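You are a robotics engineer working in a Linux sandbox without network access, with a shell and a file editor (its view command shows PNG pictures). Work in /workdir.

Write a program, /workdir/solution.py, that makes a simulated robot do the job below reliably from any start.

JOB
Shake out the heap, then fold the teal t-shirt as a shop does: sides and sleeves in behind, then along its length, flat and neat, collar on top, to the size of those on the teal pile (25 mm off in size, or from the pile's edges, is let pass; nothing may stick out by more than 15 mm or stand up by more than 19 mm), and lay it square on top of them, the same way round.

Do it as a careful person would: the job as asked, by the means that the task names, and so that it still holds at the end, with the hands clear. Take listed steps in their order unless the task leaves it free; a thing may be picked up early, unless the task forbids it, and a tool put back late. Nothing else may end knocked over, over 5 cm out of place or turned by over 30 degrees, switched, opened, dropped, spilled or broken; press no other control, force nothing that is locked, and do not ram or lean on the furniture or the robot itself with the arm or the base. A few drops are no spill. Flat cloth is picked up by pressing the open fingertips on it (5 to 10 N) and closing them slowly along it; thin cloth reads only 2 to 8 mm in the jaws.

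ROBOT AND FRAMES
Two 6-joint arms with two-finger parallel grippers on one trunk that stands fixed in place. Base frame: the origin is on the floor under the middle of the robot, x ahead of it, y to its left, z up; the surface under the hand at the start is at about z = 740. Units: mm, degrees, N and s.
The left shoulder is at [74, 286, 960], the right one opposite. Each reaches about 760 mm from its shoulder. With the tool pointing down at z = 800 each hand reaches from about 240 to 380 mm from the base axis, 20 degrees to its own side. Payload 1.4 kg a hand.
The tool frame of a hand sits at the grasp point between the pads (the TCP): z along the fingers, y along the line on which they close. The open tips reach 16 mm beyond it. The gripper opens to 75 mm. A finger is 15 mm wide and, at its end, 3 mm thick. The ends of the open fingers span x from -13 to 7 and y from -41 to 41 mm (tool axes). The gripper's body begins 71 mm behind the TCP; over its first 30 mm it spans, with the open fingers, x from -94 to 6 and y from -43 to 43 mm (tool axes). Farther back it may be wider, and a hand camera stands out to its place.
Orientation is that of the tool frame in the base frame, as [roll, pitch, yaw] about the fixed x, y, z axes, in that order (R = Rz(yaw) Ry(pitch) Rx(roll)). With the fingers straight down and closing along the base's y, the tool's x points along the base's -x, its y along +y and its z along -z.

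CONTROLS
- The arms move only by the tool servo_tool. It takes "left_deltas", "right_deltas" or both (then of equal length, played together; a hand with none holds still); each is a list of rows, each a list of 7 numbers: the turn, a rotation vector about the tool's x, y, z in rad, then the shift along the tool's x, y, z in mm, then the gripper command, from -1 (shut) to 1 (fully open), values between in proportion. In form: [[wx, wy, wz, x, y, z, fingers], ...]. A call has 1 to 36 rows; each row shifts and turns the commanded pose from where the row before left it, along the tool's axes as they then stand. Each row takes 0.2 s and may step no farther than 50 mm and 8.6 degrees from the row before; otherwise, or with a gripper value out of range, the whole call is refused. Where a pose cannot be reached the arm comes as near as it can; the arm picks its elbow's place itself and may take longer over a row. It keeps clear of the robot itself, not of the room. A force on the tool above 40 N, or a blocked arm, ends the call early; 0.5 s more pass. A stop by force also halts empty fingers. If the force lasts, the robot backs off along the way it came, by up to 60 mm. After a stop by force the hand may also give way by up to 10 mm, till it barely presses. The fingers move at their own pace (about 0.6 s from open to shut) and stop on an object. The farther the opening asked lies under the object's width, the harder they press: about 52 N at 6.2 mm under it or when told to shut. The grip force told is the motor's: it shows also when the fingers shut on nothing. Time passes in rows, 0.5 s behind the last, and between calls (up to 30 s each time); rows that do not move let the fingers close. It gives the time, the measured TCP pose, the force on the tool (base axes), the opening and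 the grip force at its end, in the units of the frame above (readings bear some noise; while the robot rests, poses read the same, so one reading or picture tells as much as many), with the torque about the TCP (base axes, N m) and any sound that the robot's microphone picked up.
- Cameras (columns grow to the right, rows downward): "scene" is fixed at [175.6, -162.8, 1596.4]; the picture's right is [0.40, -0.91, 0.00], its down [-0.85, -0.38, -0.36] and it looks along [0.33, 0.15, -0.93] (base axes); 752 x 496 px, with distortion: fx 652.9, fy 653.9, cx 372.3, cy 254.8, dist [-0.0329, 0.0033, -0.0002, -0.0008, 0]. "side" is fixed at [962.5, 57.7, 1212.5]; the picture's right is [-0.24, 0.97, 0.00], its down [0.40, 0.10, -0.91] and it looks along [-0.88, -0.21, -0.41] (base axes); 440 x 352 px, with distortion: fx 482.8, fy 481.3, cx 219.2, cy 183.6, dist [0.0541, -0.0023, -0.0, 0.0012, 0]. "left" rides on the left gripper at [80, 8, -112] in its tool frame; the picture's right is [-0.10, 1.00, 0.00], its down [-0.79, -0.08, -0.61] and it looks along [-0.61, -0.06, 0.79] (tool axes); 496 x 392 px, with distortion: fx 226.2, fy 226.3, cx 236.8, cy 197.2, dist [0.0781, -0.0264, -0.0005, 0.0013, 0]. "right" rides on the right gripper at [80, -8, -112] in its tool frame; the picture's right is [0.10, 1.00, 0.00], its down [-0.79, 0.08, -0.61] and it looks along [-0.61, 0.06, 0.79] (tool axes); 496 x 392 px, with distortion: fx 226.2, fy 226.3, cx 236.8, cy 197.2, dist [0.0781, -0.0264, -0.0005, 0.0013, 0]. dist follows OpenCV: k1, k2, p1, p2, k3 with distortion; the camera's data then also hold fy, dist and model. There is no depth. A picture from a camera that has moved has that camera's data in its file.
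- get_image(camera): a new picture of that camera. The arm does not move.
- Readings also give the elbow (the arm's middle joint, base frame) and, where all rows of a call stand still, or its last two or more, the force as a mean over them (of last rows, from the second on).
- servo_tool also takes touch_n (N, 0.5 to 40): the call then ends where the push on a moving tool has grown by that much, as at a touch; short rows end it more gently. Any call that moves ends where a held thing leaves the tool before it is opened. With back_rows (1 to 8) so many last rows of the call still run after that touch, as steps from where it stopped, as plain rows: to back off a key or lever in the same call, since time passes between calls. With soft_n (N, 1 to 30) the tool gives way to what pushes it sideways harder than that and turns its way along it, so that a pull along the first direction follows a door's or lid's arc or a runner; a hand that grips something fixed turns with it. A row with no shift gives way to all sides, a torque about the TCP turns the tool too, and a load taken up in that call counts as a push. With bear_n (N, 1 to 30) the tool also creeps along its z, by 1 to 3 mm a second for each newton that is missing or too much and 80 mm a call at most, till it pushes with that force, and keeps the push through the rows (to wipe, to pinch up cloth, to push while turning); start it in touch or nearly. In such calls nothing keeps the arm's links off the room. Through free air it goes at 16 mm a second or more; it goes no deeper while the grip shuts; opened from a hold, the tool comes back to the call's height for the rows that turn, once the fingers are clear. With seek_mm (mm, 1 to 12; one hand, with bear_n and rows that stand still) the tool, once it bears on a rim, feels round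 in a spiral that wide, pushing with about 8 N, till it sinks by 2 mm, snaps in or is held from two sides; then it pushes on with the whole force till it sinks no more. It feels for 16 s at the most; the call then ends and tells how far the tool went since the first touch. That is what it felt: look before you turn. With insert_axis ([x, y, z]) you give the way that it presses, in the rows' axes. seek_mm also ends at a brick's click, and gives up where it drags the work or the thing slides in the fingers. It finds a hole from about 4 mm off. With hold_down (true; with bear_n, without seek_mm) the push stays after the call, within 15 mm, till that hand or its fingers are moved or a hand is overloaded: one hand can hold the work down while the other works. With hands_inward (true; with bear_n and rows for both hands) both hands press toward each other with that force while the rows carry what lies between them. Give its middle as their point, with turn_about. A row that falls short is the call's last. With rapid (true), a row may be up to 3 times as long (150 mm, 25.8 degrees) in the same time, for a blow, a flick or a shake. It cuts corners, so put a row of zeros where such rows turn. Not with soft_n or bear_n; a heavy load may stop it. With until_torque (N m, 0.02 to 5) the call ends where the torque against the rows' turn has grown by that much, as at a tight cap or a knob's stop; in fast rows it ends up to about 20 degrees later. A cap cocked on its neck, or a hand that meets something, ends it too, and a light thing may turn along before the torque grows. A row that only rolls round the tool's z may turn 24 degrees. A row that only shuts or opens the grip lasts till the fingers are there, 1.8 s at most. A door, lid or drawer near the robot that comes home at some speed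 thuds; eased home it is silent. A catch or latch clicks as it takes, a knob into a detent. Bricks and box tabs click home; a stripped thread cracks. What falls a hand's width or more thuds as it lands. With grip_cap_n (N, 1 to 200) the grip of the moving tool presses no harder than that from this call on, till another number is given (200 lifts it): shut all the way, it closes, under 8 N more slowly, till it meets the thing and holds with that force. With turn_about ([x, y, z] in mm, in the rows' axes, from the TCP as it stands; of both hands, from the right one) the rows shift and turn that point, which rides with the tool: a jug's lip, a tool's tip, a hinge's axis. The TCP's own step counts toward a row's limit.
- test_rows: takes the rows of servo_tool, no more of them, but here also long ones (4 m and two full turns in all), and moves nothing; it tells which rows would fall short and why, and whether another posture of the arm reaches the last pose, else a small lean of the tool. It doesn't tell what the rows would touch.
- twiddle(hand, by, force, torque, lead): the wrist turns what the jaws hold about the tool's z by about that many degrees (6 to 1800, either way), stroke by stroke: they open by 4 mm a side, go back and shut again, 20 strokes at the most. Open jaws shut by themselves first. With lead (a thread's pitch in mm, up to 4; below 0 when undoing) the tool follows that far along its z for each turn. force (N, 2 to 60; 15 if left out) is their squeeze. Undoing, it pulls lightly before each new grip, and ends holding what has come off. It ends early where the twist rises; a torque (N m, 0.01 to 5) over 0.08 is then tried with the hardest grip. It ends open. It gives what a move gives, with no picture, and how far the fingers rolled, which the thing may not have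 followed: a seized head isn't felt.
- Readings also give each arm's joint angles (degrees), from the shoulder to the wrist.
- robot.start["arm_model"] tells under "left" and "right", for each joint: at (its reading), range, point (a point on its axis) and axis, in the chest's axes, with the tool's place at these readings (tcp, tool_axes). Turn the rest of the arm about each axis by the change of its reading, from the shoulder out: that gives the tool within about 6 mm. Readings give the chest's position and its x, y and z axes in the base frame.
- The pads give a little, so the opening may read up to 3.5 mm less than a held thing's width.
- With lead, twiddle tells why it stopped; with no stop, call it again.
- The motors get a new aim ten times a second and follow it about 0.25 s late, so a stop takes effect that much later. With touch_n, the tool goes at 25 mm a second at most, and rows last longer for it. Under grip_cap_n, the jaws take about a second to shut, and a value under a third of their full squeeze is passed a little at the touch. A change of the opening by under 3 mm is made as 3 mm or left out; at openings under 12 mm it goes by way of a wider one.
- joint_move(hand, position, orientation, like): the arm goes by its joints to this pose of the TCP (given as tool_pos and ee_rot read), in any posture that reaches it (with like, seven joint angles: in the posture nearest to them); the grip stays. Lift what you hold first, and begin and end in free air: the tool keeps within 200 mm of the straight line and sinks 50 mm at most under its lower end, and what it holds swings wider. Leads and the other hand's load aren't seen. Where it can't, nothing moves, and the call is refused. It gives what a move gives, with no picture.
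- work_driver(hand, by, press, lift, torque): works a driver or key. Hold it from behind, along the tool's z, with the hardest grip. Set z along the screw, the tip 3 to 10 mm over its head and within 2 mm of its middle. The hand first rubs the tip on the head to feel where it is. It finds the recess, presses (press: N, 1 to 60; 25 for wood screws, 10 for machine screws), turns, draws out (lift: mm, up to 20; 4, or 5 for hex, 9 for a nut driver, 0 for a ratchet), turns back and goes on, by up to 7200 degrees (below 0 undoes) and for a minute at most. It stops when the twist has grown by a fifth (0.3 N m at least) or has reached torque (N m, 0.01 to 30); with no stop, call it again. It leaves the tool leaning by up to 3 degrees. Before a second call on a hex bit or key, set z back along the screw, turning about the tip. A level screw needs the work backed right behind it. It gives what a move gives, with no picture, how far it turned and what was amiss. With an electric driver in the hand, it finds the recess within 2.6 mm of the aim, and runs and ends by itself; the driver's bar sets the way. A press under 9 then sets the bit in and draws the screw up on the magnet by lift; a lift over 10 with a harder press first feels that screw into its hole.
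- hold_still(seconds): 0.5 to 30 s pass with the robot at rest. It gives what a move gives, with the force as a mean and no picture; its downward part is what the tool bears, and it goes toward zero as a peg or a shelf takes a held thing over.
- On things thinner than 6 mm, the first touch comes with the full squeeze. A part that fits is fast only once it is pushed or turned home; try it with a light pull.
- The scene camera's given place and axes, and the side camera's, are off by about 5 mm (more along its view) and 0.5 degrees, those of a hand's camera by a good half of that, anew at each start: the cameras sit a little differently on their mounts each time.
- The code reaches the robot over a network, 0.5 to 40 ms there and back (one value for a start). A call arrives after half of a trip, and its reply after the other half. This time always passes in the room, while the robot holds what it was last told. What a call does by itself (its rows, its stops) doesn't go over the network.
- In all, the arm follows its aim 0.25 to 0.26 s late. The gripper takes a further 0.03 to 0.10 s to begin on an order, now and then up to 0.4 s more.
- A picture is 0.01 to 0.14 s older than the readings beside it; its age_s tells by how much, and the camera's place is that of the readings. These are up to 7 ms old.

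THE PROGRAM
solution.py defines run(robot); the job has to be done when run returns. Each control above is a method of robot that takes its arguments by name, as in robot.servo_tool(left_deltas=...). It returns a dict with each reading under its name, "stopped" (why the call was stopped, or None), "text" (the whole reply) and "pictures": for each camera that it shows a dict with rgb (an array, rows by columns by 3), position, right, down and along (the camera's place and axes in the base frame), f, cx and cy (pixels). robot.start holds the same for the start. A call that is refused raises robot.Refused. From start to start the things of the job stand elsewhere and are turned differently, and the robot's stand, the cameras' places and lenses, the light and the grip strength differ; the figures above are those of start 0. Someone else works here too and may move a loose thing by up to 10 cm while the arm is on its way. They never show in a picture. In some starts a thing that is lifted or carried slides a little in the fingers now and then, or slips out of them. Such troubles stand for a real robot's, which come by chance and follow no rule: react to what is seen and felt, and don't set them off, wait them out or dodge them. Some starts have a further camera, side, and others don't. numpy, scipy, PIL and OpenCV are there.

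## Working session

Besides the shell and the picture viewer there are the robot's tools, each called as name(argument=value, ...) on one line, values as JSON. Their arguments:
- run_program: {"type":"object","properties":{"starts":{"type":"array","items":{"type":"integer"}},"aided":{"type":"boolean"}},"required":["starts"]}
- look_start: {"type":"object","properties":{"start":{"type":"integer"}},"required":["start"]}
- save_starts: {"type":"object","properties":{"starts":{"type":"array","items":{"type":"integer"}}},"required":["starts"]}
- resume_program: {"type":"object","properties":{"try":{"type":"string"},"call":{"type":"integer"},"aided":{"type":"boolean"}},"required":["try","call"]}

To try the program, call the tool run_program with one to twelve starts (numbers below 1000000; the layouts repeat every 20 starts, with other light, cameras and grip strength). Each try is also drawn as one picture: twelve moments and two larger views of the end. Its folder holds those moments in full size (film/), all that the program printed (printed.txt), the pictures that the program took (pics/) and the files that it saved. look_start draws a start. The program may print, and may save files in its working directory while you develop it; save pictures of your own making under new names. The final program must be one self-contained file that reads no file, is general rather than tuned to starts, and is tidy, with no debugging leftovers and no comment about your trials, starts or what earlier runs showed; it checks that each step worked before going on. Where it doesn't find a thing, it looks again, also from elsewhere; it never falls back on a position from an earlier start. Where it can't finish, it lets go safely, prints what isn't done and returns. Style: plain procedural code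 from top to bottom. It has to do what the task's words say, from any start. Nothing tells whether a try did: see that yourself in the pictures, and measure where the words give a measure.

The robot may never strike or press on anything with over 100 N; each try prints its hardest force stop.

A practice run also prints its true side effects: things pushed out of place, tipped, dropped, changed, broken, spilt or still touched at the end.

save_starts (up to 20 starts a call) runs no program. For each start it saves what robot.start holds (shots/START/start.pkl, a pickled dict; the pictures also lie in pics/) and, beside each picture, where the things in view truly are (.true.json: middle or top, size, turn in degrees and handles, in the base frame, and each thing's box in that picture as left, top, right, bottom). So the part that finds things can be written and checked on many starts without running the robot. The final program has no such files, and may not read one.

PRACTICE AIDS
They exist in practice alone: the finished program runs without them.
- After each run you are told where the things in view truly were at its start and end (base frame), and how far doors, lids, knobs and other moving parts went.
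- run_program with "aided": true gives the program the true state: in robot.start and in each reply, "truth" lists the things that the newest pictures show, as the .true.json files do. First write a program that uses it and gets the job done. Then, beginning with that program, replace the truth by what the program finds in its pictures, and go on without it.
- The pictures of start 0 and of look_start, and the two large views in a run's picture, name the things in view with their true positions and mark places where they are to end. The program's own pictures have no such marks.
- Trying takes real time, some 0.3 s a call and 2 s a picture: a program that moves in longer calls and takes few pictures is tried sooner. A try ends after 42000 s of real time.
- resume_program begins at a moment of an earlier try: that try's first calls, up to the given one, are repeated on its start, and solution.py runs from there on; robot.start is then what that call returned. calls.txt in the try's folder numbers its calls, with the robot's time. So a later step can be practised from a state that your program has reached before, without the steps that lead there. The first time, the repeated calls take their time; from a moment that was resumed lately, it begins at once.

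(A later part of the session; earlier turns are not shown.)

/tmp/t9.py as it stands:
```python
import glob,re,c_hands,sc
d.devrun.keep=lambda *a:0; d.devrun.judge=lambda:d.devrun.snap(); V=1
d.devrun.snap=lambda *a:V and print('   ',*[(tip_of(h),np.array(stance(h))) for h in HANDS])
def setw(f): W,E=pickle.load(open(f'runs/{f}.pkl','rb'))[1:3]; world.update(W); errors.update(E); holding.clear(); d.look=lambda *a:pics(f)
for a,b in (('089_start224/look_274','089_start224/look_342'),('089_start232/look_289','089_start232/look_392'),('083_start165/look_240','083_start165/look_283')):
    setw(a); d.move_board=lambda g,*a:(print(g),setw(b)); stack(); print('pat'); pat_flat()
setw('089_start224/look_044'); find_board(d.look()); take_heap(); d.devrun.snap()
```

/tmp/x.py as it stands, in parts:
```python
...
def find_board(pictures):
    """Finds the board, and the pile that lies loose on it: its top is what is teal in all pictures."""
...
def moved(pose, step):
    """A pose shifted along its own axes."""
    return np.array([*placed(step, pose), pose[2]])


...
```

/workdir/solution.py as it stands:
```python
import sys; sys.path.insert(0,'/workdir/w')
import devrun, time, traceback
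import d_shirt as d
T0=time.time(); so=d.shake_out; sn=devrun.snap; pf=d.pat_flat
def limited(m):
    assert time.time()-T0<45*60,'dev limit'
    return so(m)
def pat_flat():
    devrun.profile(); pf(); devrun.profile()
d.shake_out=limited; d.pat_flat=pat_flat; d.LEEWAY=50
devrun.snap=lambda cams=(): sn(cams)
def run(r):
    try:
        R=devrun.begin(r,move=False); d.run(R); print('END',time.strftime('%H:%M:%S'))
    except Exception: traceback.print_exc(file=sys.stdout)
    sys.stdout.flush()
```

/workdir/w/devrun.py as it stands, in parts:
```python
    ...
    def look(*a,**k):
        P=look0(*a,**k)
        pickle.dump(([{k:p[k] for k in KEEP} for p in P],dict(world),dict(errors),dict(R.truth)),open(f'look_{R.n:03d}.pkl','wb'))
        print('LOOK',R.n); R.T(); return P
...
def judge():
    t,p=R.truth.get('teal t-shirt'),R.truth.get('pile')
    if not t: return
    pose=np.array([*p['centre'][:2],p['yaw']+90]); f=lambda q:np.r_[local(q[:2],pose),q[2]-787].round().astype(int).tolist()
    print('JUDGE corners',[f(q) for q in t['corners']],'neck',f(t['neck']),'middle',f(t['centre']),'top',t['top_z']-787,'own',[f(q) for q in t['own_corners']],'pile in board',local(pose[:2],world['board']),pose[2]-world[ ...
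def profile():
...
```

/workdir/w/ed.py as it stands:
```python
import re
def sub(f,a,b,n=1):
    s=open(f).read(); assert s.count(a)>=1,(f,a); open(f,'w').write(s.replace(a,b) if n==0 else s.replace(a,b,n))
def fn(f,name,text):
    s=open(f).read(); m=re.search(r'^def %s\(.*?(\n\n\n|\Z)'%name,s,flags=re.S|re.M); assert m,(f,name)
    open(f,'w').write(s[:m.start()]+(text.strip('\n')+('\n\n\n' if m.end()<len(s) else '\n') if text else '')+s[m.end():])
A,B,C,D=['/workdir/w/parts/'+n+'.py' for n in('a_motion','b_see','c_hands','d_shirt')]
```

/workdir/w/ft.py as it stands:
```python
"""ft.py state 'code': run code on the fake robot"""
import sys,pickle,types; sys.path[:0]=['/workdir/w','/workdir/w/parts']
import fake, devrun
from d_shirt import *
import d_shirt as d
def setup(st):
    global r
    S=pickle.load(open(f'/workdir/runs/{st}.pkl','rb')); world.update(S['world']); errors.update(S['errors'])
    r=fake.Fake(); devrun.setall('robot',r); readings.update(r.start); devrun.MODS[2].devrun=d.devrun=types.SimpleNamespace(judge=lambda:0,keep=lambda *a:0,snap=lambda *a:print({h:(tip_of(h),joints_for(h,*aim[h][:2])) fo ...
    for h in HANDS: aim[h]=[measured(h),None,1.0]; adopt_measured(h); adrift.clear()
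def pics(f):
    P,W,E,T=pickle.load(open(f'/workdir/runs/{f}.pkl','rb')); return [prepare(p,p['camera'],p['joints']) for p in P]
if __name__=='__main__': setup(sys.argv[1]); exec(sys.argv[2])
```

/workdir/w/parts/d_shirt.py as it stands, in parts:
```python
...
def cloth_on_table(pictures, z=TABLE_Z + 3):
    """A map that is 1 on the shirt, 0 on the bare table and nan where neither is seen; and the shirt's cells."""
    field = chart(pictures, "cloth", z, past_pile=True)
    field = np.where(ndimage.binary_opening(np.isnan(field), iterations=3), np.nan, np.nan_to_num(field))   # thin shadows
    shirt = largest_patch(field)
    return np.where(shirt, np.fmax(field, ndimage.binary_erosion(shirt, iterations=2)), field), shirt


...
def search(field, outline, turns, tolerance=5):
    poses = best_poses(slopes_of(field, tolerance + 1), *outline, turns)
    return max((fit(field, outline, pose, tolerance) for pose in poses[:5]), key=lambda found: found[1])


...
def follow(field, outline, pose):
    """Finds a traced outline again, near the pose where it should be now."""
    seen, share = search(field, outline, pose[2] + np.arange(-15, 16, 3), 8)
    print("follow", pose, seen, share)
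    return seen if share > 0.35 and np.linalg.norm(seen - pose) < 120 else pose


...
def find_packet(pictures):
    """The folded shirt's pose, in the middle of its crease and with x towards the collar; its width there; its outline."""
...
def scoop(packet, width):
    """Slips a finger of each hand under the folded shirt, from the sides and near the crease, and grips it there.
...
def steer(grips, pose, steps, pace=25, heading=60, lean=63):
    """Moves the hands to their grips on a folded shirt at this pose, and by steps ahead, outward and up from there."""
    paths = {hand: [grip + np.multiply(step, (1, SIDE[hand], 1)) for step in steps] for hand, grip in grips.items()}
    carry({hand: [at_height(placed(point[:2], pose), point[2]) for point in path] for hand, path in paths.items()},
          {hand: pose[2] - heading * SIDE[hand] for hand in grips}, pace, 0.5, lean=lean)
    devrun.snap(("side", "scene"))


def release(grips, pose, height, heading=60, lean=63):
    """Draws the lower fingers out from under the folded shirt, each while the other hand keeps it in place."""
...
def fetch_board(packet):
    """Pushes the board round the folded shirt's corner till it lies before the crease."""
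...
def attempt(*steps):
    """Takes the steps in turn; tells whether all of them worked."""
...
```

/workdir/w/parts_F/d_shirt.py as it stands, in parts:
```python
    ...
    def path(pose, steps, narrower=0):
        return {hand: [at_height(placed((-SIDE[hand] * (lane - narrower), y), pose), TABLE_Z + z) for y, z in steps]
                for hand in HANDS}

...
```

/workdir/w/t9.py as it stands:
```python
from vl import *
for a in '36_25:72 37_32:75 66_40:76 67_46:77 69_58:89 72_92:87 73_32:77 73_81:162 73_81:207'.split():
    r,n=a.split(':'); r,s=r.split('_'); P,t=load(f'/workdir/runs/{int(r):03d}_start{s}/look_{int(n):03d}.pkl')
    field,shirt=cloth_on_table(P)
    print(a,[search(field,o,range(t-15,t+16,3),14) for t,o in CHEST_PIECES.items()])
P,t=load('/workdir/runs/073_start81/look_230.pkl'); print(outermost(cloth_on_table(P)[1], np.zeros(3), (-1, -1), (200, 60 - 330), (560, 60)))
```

View /workdir/w/o.png

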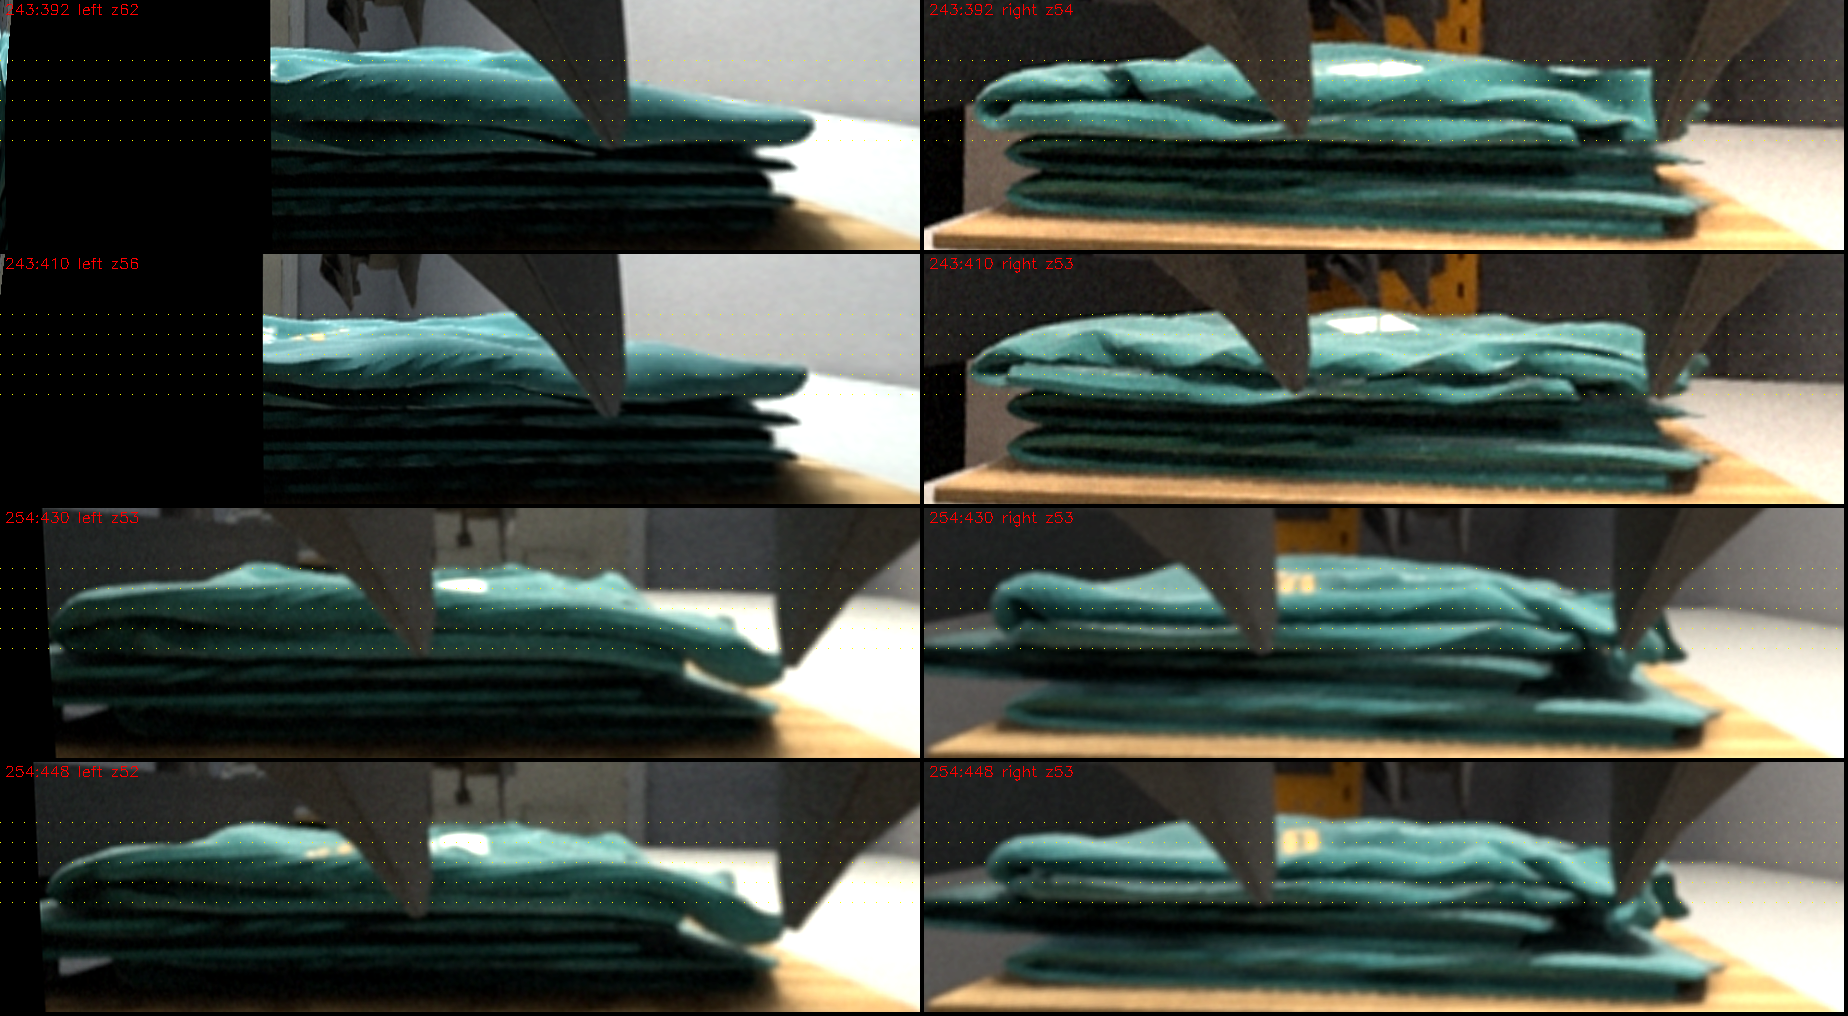

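```bash
cd /workdir/w && cat > /tmp/e.py <<'E'
from ed import *
fn(D,'stack','''def draw_onto_pile(packet, width):
    """Draws the folded shirt onto the pile, crease first; over a low way it would drag the pile's top shirt along."""
    end = moved(world["pile"], (-PILE_SIZE[0] / 2 - 9, 0)) + (0, 0, 1)   # the hands lag by 9 mm
    grips = scoop(packet, width)
    steer(grips, packet, [(0, 0, 40), (-25, 2, 100)], 20)
    world["on pile"] = True
    steer(grips, end, [(307, 2, 200), (227, 2, 250)])
    steer(grips, end, [(157, 2, 255)], 25, 65, 55)
    steer(grips, end, [(87, 2, 175), (35, 2, 112)], 25, 70, 30)
    steer(grips, end, [(12, 2, 90), (0, 2, 62)], 20, 70, 30)
    release(grips, end, 52, 70, 30)


def stack():
    """Brings the board before the folded shirt, and the shirt onto the pile."""
    pictures = look()
    find_board(pictures)
    packet, width, outline = find_packet(pictures)
    fetch_board(packet)
    pictures = look()
    find_board(pictures)
    draw_onto_pile(follow(cloth_on_table(pictures, TABLE_Z + 12)[0], outline, packet), width)
''')
E
PYTHONPATH=. python3 /tmp/e.py; cd ..; python3 w/ft.py 077_start130/st/116 "$(cat /tmp/t9.py)" | cut -c1-170 | head -40; python3 w/mk.py 091_start254 380 - <<'E'
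find_board(look()); draw_onto_pile(np.array([620.,41.8,3.7]),276.); devrun.judge(); devrun.profile(); attempt(check_pile)
E
cat solution.py | tail -12
```

```text
packet [620.6 -54.7  -1.3] 93.5 -0.014261405072522371 [[-145, -149, -151, -153, -155, -152, -151, -152, -154, -155, -152, -149, -136, -132], [138, 149, 151, 152, 153, 152
[ 377.6 -357.7   -0. ]
[402.6 -57.7  -0. ]
follow [620.6 -54.7  -1.3] [619.8 -53.7  -1.5] 1.0
    (array([660. ,  70.8, 741. ]), array([-61.5,  63. ])) (array([ 653.6, -180.1,  741. ]), array([58.5, 66. ]))
    (array([662.3,  42.8, 741. ]), array([-61.5,  63. ])) (array([ 657.3, -152.2,  741. ]), array([58.5, 57. ]))
grips {'left': array([ 34. , 111.5, 724. ]), 'right': array([  34. , -111.5,  724. ])}
    (array([631.7,  59.6, 824. ]), array([-61.5,  63. ])) (array([ 625.9, -167.4,  824. ]), array([58.5, 60. ]))
    (array([480.3,  51.8, 974. ]), array([-65.3,  63. ])) (array([ 459.2, -174.2,  974. ]), array([54.7, 60. ]))
    (array([410.6,  58.4, 979. ]), array([-70.3,  60. ])) (array([ 389.5, -167.7,  979. ]), array([59.7, 60. ]))
    (array([289.2,  69.7, 836. ]), array([-75.3,  36. ])) (array([ 268. , -156.3,  836. ]), array([64.7, 33. ]))
    (array([254.3,  73. , 786. ]), array([-75.3,  30. ])) (array([ 233.2, -153. ,  786. ]), array([64.7, 24. ]))
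    (array([254.3,  73. , 786. ]), array([-75.3,  30. ])) (array([ 235. , -219.5,  836. ]), array([74.7, 21. ]))
    (array([254.3,  73. , 786. ]), array([-75.3,  30. ])) (array([ 239.7, -136.6,  774. ]), array([64.7, 15. ]))
    (array([268.4, 138. , 836. ]), array([-75.3,  27. ])) (array([ 239.7, -136.6,  774. ]), array([64.7, 15. ]))
    (array([268.4, 138. , 836. ]), array([-75.3,  27. ])) (array([ 239.7, -136.6,  836. ]), array([64.7, 24. ]))
    (array([ 414. ,  164.7, 1004. ]), array([-70.,  27.])) (array([ 414. , -238.3, 1004. ]), array([70., 27.]))
pat
    (array([289.5,  73. , 852. ]), array([-96.3,  27. ])) (array([ 478.1, -185.4,  852. ]), array([83.7, 27. ]))
    (array([289.5,  73. , 852. ]), array([-96.3,  27. ])) (array([ 478.1, -185.4,  852. ]), array([83.7, 27. ]))
    (array([281.5,   0.5, 852. ]), array([-96.3,  27. ])) (array([ 486.2, -112.9,  852. ]), array([83.7, 27. ]))
    (array([394.9,  43.2, 852. ]), array([-96.3,  27. ])) (array([ 372.8, -155.6,  852. ]), array([83.7, 27. ]))
    (array([496.1, -23.4, 852. ]), array([-96.3,  27. ])) (array([271.5, -89. , 852. ]), array([83.7, 27. ]))
    (array([504.2,  49.1, 852. ]), array([-96.3,  27. ])) (array([ 263.4, -161.5,  852. ]), array([83.7, 27. ]))
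packet [621.7   4.4   0.5] 95.0 0.05830206378986912 [[-142, -145, -146, -148, -147, -146, -146, -146, -145, -144, -140, -136, -129, -134], [139, 143, 145, 146, 145, 146, 
[ 378.7 -298.6    0. ]
[403.7   1.4   0. ]
follow [621.7   4.4   0.5] [621.8   4.9   0.5] 0.9824561403508771
    (array([657.7, 129.8, 741. ]), array([-59.5,  57. ])) (array([ 659.8, -119.2,  741. ]), array([60.5, 66. ]))
    (array([660.9, 101.8, 741. ]), array([-59.5,  57. ])) (array([662.6, -91.2, 741. ]), array([60.5, 66. ]))
grips {'left': array([ 34. , 110.5, 724. ]), 'right': array([  34. , -110.5,  724. ])}
    (array([629.8, 117.5, 824. ]), array([-59.5,  60. ])) (array([ 631.7, -107.5,  824. ]), array([60.5, 66. ]))
    (array([492.9, 168.1, 974. ]), array([-68.7,  60. ])) (array([458.8, -54.2, 974. ]), array([51.3, 66. ]))
    (array([423.8, 178.8, 979. ]), array([-73.7,  60. ])) (array([389.6, -43.6, 979. ]), array([56.3, 60. ]))
    (array([303.2, 197.3, 836. ]), array([-78.7,  36. ])) (array([269. , -25.1, 836. ]), array([61.3, 36. ]))
    (array([268.6, 202.6, 786. ]), array([-78.7,  21. ])) (array([234.4, -19.8, 786. ]), array([61.3, 27. ]))
    (array([268.6, 202.6, 786. ]), array([-78.7,  21. ])) (array([232.3, -86.2, 836. ]), array([71.3, 27. ]))
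    (array([268.6, 202.6, 786. ]), array([-78.7,  21. ])) (array([241.9,  -3.7, 774. ]), array([61.3, 15. ]))
    (array([286.5, 266.6, 836. ]), array([-78.7,  24. ])) (array([241.9,  -3.7, 774. ]), array([61.3, 15. ]))
    (array([286.5, 266.6, 836. ]), array([-78.7,  24. ])) (array([241.9,  -3.7, 836. ]), array([61.3, 24. ]))
    for f in fs: adrift.update(HANDS); f(); mark(f.__name__)
def rest(f): steps(*ALL[ALL.index(f):])
def run(r):
    try:
        if r.start['time_s']<0.5:
            devrun.begin(r); find_bearings(); world['home']=world['board']; world['bed']=choose_bed(); print(world['bed']); mark('cal')
            while not (attempt(*ALL[:8]) and insist(push_away) and insist(stack) and attempt(scan2) and insist(put_board_back)) and time.time()-T0<40*60: pass
            return
        NO=devrun.devlog.startno(); st,n={254: ('/workdir/runs/091_start254/st/380.pkl', 380)}[NO]; R=devrun.begin(r,st); R.n=n
        find_board(look()); draw_onto_pile(np.array([620.,41.8,3.7]),276.); devrun.judge(); devrun.profile(); attempt(check_pile)

    except Exception: traceback.print_exc(file=sys.stdout)
```

```bash
cd /workdir/runs && python3 - <<'E'
import os,glob,hashlib
R={}
for d in sorted(glob.glob('*')):
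    try: R.setdefault(d[:3],[]).append((os.path.getmtime(d+'/solution.py'),os.path.getmtime(d+'/film.png'),hashlib.md5(open(d+'/solution.py','rb').read()).hexdigest()[:4],d))
    except Exception as e: pass
K=sorted(R)
for a,b in zip(K,K[1:]):
    gap=min(x[0] for x in R[b])-max(x[1] for x in R[a])
    if gap<8 or R[a][0][2]==R[b][0][2]: print(a,b,round(gap),R[a][0][2:],R[b][0][2:])
for k in K:
    if len(R[k])>2: print(k,[(round(x[0]-R[k][0][0]),round(x[1]-R[k][0][0])) for x in R[k]])
E
nproc; free -g | head -2
```

```text
016 017 1799011073 ('41ee', '016_start20') ('41ee', '017_start32')
023 024 1799017037 ('d510', '023_start27') ('d510', '024_start27')
040 041 1799026970 ('e565', '040_start25') ('e565', '041_start25')
051 052 1799030394 ('11b2', '051_start25') ('11b2', '052_start25')
054 055 1799031793 ('10be', '054_start25') ('10be', '055_start25')
055 056 1799032065 ('10be', '055_start25') ('10be', '056_start25')
058 059 1799033934 ('fb0b', '058_start25') ('fb0b', '059_start25')
064 065 1799039505 ('2b97', '064_start25') ('2b97', '065_start32')
074 075 1799057860 ('2ca5', '074_start86') ('2ca5', '075_start86')
079 080 1799069640 ('3235', '079_start133') ('3235', '080_start148')
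080 081 1799072888 ('3235', '080_start148') ('3235', '081_start159')
088 089 1799097847 ('222d', '088_start211') ('222d', '089_start224')
005 [(0, -1798985134), (0, -1798985134), (0, -1798985134), (0, -1798985134), (0, -1798985134), (0, -1798985134)]
006 [(0, -1798985289), (0, -1798985289), (-1, -1798985289), (1, -1798985289), (0, -1798985289), (16, -1798985289), (1, -1798985289), (16, -1798985289)]
007 [(0, -1798986843), (0, -1798986843), (0, -1798986843), (-1, -1798986843)]
009 [(0, -1798989627), (-3, -1798989627), (-25, -1798989627), (-25, -1798989627), (-2, -1798989627), (-27, -1798989627), (-2, -1798989627), (-25, -1798989627), (-1, -1798989627), (-27, -1798989627), (-26, -1798989627), (-1, -1798989627)]
010 [(0, -1798991836), (-1, -1798991836), (0, -1798991836), (0, -1798991836)]
011 [(0, -1798992812), (-1, -1798992812), (-1, -1798992812), (0, -1798992812)]
014 [(0, -1798994241), (1, -1798994241), (-1, -1798994241), (0, -1798994241), (0, -1798994241), (0, -1798994241)]
015 [(0, -1798994474), (0, -1798994474), (0, -1798994474), (1, -1798994474)]
016 [(0, -1799009735), (-3, -1799009735), (-1, -1799009735), (-1, -1799009735)]
2
               total        used        free      shared  buff/cache   available
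Mem:               3           0           3           0           0           3
```

```bash
cd /workdir/runs && for d in 010_* 011_* 012_* 013_* 014_* 015_* 016_* 017_* 018_* 066_* 068_* 072_* 086_* 091_*; do f=$d/log.txt; [ -f $f ] || f=$d/printed.txt; python3 - $f <<'E'
import re,sys,numpy as np
L=[(int(a),float(b)) for a,b in re.findall(r'^#\d+ (\d+)r ([\d.]+)s',open(sys.argv[1]).read(),re.M)]
if len(L)>3:
    r=np.array([a for a,b in L])[1:]; dt=np.diff([b for a,b in L]); q=r/np.maximum(dt,.3)
    print(sys.argv[1],len(L),'real',r.sum(),'sim',round(dt.sum()),'ratio pct',np.percentile(q,[10,25,50,75,90]).round(1), 'first6',round(r[:6].sum()/dt[:6].sum(),2))
else: print(sys.argv[1],'-')
E
done
```

```text
010_start22/log.txt 30 real 29 sim 43 ratio pct [0.6 0.6 0.7 0.7 0.8] first6 0.67
010_start27/log.txt 30 real 36 sim 46 ratio pct [0.6 0.6 0.7 0.8 0.8] first6 1.04
010_start32/log.txt 30 real 29 sim 44 ratio pct [0.6 0.6 0.7 0.7 0.7] first6 0.57
010_start38/log.txt 30 real 29 sim 47 ratio pct [0.5 0.6 0.6 0.7 0.8] first6 0.58
011_start20/log.txt 42 real 323 sim 97 ratio pct [ 0.5  0.6  0.9 10.  13.3] first6 0.69
011_start27/log.txt 13 real 22 sim 36 ratio pct [0.4 0.6 0.6 0.9 0.9] first6 0.62
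011_start32/log.txt 30 real 111 sim 72 ratio pct [0.5 0.7 0.9 1.4 8.5] first6 0.68
011_start33/log.txt 43 real 407 sim 100 ratio pct [ 0.6  0.7  6.5  7.8 10. ] first6 0.63
012_start27/log.txt 17 real 19 sim 25 ratio pct [0.6 0.7 0.8 1.  1.1] first6 0.94
013_start27/log.txt 36 real 43 sim 56 ratio pct [0.6 0.7 0.8 1.  1.1] first6 0.94
014_start20/log.txt 33 real 43 sim 80 ratio pct [0.4 0.4 0.5 0.6 0.9] first6 0.54
014_start25/log.txt 41 real 55 sim 96 ratio pct [0.4 0.5 0.6 0.7 0.8] first6 0.68
014_start27/log.txt 33 real 46 sim 80 ratio pct [0.4 0.4 0.6 0.7 0.9] first6 0.62
014_start32/log.txt 33 real 45 sim 81 ratio pct [0.4 0.4 0.6 0.7 0.9] first6 0.54
014_start33/log.txt 41 real 54 sim 98 ratio pct [0.4 0.4 0.6 0.7 0.9] first6 0.56
014_start39/log.txt 41 real 54 sim 97 ratio pct [0.4 0.4 0.6 0.6 0.9] first6 0.56
015_start20/log.txt 75 real 1548 sim 157 ratio pct [ 0.7  0.9 11.7 16.9 21.8] first6 0.7
015_start27/log.txt 84 real 1492 sim 166 ratio pct [ 0.7  0.9 12.8 17.7 21.4] first6 0.7
015_start32/log.txt 67 real 1461 sim 154 ratio pct [ 0.7  0.9 12.3 16.8 21. ] first6 0.69
015_start33/log.txt 96 real 1454 sim 193 ratio pct [ 0.8  0.9  1.5 16.3 19.5] first6 0.79
016_start20/log.txt 50 real 753 sim 103 ratio pct [ 0.8  0.8  3.8 14.8 23.3] first6 0.85
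016_start27/log.txt 50 real 859 sim 106 ratio pct [ 0.8  0.9  4.4 15.6 20.3] first6 1.02
016_start32/log.txt 41 real 618 sim 97 ratio pct [ 0.7  0.9  1.1 14.2 22.9] first6 1.01
016_start33/log.txt 37 real 385 sim 85 ratio pct [ 0.7  0.8  1.   1.3 15.3] first6 0.89
017_start32/log.txt 69 real 1007 sim 139 ratio pct [ 1.3  1.8  9.2 13.9 15.7] first6 1.76
017_start33/log.txt 54 real 651 sim 111 ratio pct [ 1.1  1.7  2.7 12.3 14.3] first6 1.76
018_start32/log.txt 5 real 81 sim 9 ratio pct [8.2 8.3 8.9 9.5 9.5] first6 8.8
066_start40/log.txt 98 real 1231 sim 209 ratio pct [ 1.   1.6  7.8  9.  10.4] first6 1.45
066_start53/log.txt 110 real 1356 sim 236 ratio pct [ 1.1  1.3  7.8 10.  11.4] first6 1.31
068_start46/log.txt 13 real 73 sim 22 ratio pct [1.  1.2 1.5 6.2 8.3] first6 3.67
072_start81/log.txt 52 real 305 sim 114 ratio pct [0.7 0.8 1.  7.6 9.2] first6 0.78
072_start92/log.txt 73 real 706 sim 152 ratio pct [ 0.8  0.9  7.3  9.1 11. ] first6 0.79
086_start203/log.txt 31 real 303 sim 49 ratio pct [ 1.1  1.2  1.4 15.3 17. ] first6 1.55
091_start243/log.txt 333 real 5642 sim 563 ratio pct [ 1.4  1.9  2.9 17.6 25.6] first6 1.52
091_start254/log.txt 380 real 6469 sim 630 ratio pct [ 1.3  1.6  2.7 18.3 25. ] first6 1.5
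```

```bash
cd /workdir/runs && for d in 07[4-79]_* 08[01345]_* 08[89]* 09*; do python3 - $d/log.txt <<'E'
import re,sys,numpy as np
T=open(sys.argv[1]).read(); m=re.search('MARK take_heap',T)
if m:
    t0=float(re.findall(r'^#\d+ \d+r ([\d.]+)s',T[:m.start()],re.M)[-1])
    L=[(int(a),float(b)) for a,b in re.findall(r'^#\d+ (\d+)r ([\d.]+)s',T[m.end():],re.M)][:6]
    r=np.array([a for a,b in L]); dt=np.diff([t0]+[b for a,b in L]); print(sys.argv[1],r,(r/dt).round(0))
E
done; sed -n 1,60p 015_start20/log.txt | cut -c1-100 | tail -32
```

```text
074_start86/log.txt [ 9 29 18 26 14 12] [9. 9. 9. 8. 9. 9.]
074_start97/log.txt [ 9 34 21 29 13 13] [10.  9. 10.  9.  9.  9.]
075_start86/log.txt [ 9 28 18 25 12 10] [10.  8.  8.  8.  8.  7.]
075_start97/log.txt [ 8 31 18 25 13 11] [9. 9. 8. 8. 8. 8.]
076_start102/log.txt [18 47 30 41 19 18] [20. 13. 12. 14. 13. 13.]
076_start115/log.txt [13 51 30 36 19 18] [13. 13. 12. 12. 12. 14.]
077_start124/log.txt [34 73 31 43 17 16] [34. 21. 13. 14. 11. 11.]
077_start130/log.txt [13 48 23 38 20 16] [14. 14. 11. 13. 12. 11.]
079_start133/log.txt [15 47 23 31 14 12] [17. 13. 11. 10.  9.  9.]
079_start144/log.txt [17 46 23 35 19 13] [17. 13. 10. 11. 13.  9.]
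080_start148/log.txt [14 42 23 33 17 14] [16. 12. 11. 10. 11. 10.]
080_start156/log.txt [11 39 23 35 18 13] [12. 11. 11. 11. 11.  9.]
081_start159/log.txt [13 48 26 32 16 11] [14. 13. 11. 10. 11.  9.]
081_start160/log.txt [16 57 28 36 16 13] [18. 15. 13. 12. 10. 10.]
083_start165/log.txt [15 43 24 42 20 16] [17. 12. 11. 12. 11. 12.]
083_start177/log.txt [14 49 26 47 16 14] [16. 13. 12. 15. 11. 10.]
084_start180/log.txt [12 50 25 36 21 18] [13. 12. 11. 11. 13. 13.]
084_start199/log.txt [11 45 24 33 16 14] [12. 12. 11. 11. 10. 11.]
085_start203/log.txt [12 36 23 37 33 16] [12. 11. 11. 12. 21. 11.]
085_start213/log.txt [26 42 23 30 14 10] [26. 11. 11. 10.  9.  8.]
088_start211/log.txt [15 10 51 27 41 24] [15. 14. 15. 13. 14. 16.]
088_start220/log.txt [16 11 52 29 39 19] [18. 16. 14. 13. 12. 13.]
089_start224/log.txt [21 15 62 34 60 29] [23. 19. 18. 16. 20. 18.]
089_start232/log.txt [22 15 70 42 57 40] [24. 21. 18. 19. 18. 24.]
090_start249/log.txt [ 30  22  99  51 109  54] [33. 28. 29. 24. 34. 34.]
090_start251/log.txt [ 35  26 103  59  88  46] [39. 37. 30. 28. 29. 29.]
091_start243/log.txt [30 22 80 44 45 31] [30. 31. 24. 18. 15. 19.]
091_start254/log.txt [24 17 76 43 61 30] [27. 24. 19. 20. 20. 20.]
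    board [340.0, -629.0, 744.0] -11.0 [ 339.9 -629.4  -11. ]
#35 2r 48.2s 9R  |l 468,168,1034 e-2,-1,1 F-0,0,-0 w0.0 |r 352,-116,1100 e1,-1,-0 F-0,1,2 w0.0
#38 3r 51.9s 15R  |l 374,86,1199 e4,-4,-6 F0,0,-1 w0.0 |r 444,-522,1088 e-1,-1,0 F-4,-0,-3 w0.0
#41 2r 54.1s 8R  |l 336,260,1113 e2,-1,2 F2,-0,1 w0.0 |r 337,-302,1110 e-0,-2,-1 F-1,-0,0 w0.0
LOOK 41
    T [[482, -252, 744], [482, -144, 742], [599, -268, 752], [422, -211, 741]] neck [556, -61, 745] 
#43 1r 56.2s 6R  |r 606,-255,828 e2,1,12 F2,1,0 w52.4
#44 16r 57.1s 2  |r 605,-256,774 e1,-0,10 F0,-0,1 w52.4
#45 26r 58.3s 3  |r 614,-253,757 e12,3,32 F-3,-0,7 w52.5
#46 43r 59.8s 1  |r 618,-251,755 e16,5,30 F-1,0,4 w3.2
#47 67r 63.0s 13  |r 422,100,773 e1,-3,9 F-1,-2,1 w3.2
#48 16r 64.0s 1  |r 424,102,773 e3,-1,9 F-0,-0,1 w30.2
#49 23r 65.5s 5  |r 425,101,940 e4,-2,-8 F0,0,-1 w30.2
#50 6r 67.7s 8R  |r 347,-303,1110 e10,-3,-1 F2,-0,2 w30.2
#51 2r 70.0s 9R  |l 469,170,1036 e-2,1,2 F-4,-1,-1 w0.0 |r 352,-115,1102 e0,0,2 F0,-1,-1 w0.0
#54 3r 73.7s 15R  |l 372,87,1199 e2,-3,-6 F0,0,-1 w0.0 |r 441,-520,1090 e-3,-0,2 F-2,1,-1 w0.0
#57 2r 76.0s 8R  |l 335,260,1112 e1,-2,1 F0,0,0 w0.0 |r 337,-302,1112 e-0,-2,0 F-1,-0,-1 w0.0
LOOK 57
    T [[497, -232, 743], [459, -118, 741], [425, 109, 764], [428, -204, 741]] neck [403, 45, 743] op
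#59 1r 77.7s 5R  |l 426,114,828 e-1,-1,6 F-2,0,0 w52.1
#60 7r 78.7s 2  |l 426,114,777 e1,-2,7 F-0,-0,1 w52.1
#61 19r 79.8s 3  |l 429,111,758 e4,-6,21 F-3,0,8 w52.0
#62 34r 81.0s 1  |l 437,105,759 e12,-11,21 F-1,0,6 w3.7
#63 22r 81.9s 2R  |r 282,-466,1110 e-5,-8,-1 F0,1,-0 w0.0
#64 90r 85.5s 15R  |l 350,-22,1471 e5,-6,-15 F-2,1,-4 w3.5
#65 53r 88.5s 8R  |l 349,-20,1478 e4,-4,-7 F0,1,-3 w3.5
#66 66r 91.5s 12  |l 494,303,1135 e-0,-4,-2 F-1,-2,1 w3.5
#67 59r 94.2s 11R  |r 348,-110,1099 e-3,5,-1 F-0,-1,-2 w0.0
#69 33r 96.0s 6R  |r 442,-520,1094 e-2,-0,6 F-2,-1,-1 w0.0
#71 33r 98.0s 6R  |r 334,-301,1117 e-3,-1,5 F0,0,-0 w0.0
LOOK 71
    T [[310, -26, 743], [413, 180, 761], [491, 301, 1134], [461, 57, 741]] neck [420, 267, 822] open
```

```bash
cd /workdir && ls && cat solution.py && cat w/drv_full.py && wc -l w/parts/*.py && nproc && free -g
```

```text
pics
runs
shots
solution.py
start0
w
import sys; sys.path.insert(0,'/workdir/w')
import devrun; from devrun import mark, snap
from d_shirt import *
import d_shirt as d, traceback
def late(): assert time.time()-T0<72*60, 'dev limit'
def scan1(): devrun.scan((430,10))
def scan2(): snap(('scene','side')); devrun.judge(); attempt(check_pile)
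ALL=[make_room, take_heap, take_shoulders, take_one_side, fold_second_side, late, swing_round, fold_length, push_away, stack, scan2, put_board_back]
import time; T0=time.time(); so=d.shake_out
def limited(m):
    assert time.time()-T0<42*60, 'dev limit'
    return so(m)
d.shake_out=limited
def steps(*fs):
    for f in fs: adrift.update(HANDS); f(); mark(f.__name__)
def rest(f): steps(*ALL[ALL.index(f):])
def run(r):
    try:
        if r.start['time_s']<0.5:
            devrun.begin(r); find_bearings(); world['home']=world['board']; world['bed']=choose_bed(); print(world['bed']); mark('cal')
            while not (attempt(*ALL[:8]) and insist(push_away) and insist(stack) and attempt(scan2) and insist(put_board_back)) and time.time()-T0<40*60: pass
            return
        NO=devrun.devlog.startno(); st,n={254: ('/workdir/runs/091_start254/st/380.pkl', 380)}[NO]; R=devrun.begin(r,st); R.n=n
        find_board(look()); draw_onto_pile(np.array([620.,41.8,3.7]),276.); devrun.judge(); devrun.profile(); attempt(check_pile)

    except Exception: traceback.print_exc(file=sys.stdout)
import sys; sys.path.insert(0,'/workdir/w')
import devrun, time, traceback
import d_shirt as d
T0=time.time(); so=d.shake_out; sn=devrun.snap; pf=d.pat_flat
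def limited(m):
    assert time.time()-T0<45*60,'dev limit'
    return so(m)
def pat_flat():
    devrun.profile(); pf(); devrun.profile()
d.shake_out=limited; d.pat_flat=pat_flat; d.LEEWAY=50
devrun.snap=lambda cams=(): sn(cams)
def run(r):
    try:
        R=devrun.begin(r,move=False); d.run(R); print('END',time.strftime('%H:%M:%S'))
    except Exception: traceback.print_exc(file=sys.stdout)
    sys.stdout.flush()
  200 w/parts/a_motion.py
  313 w/parts/b_see.py
  279 w/parts/c_hands.py
  693 w/parts/d_shirt.py
 1485 total
2
               total        used        free      shared  buff/cache   available
Mem:               3           0           3           0           0           3
Swap:              0           0           0
```

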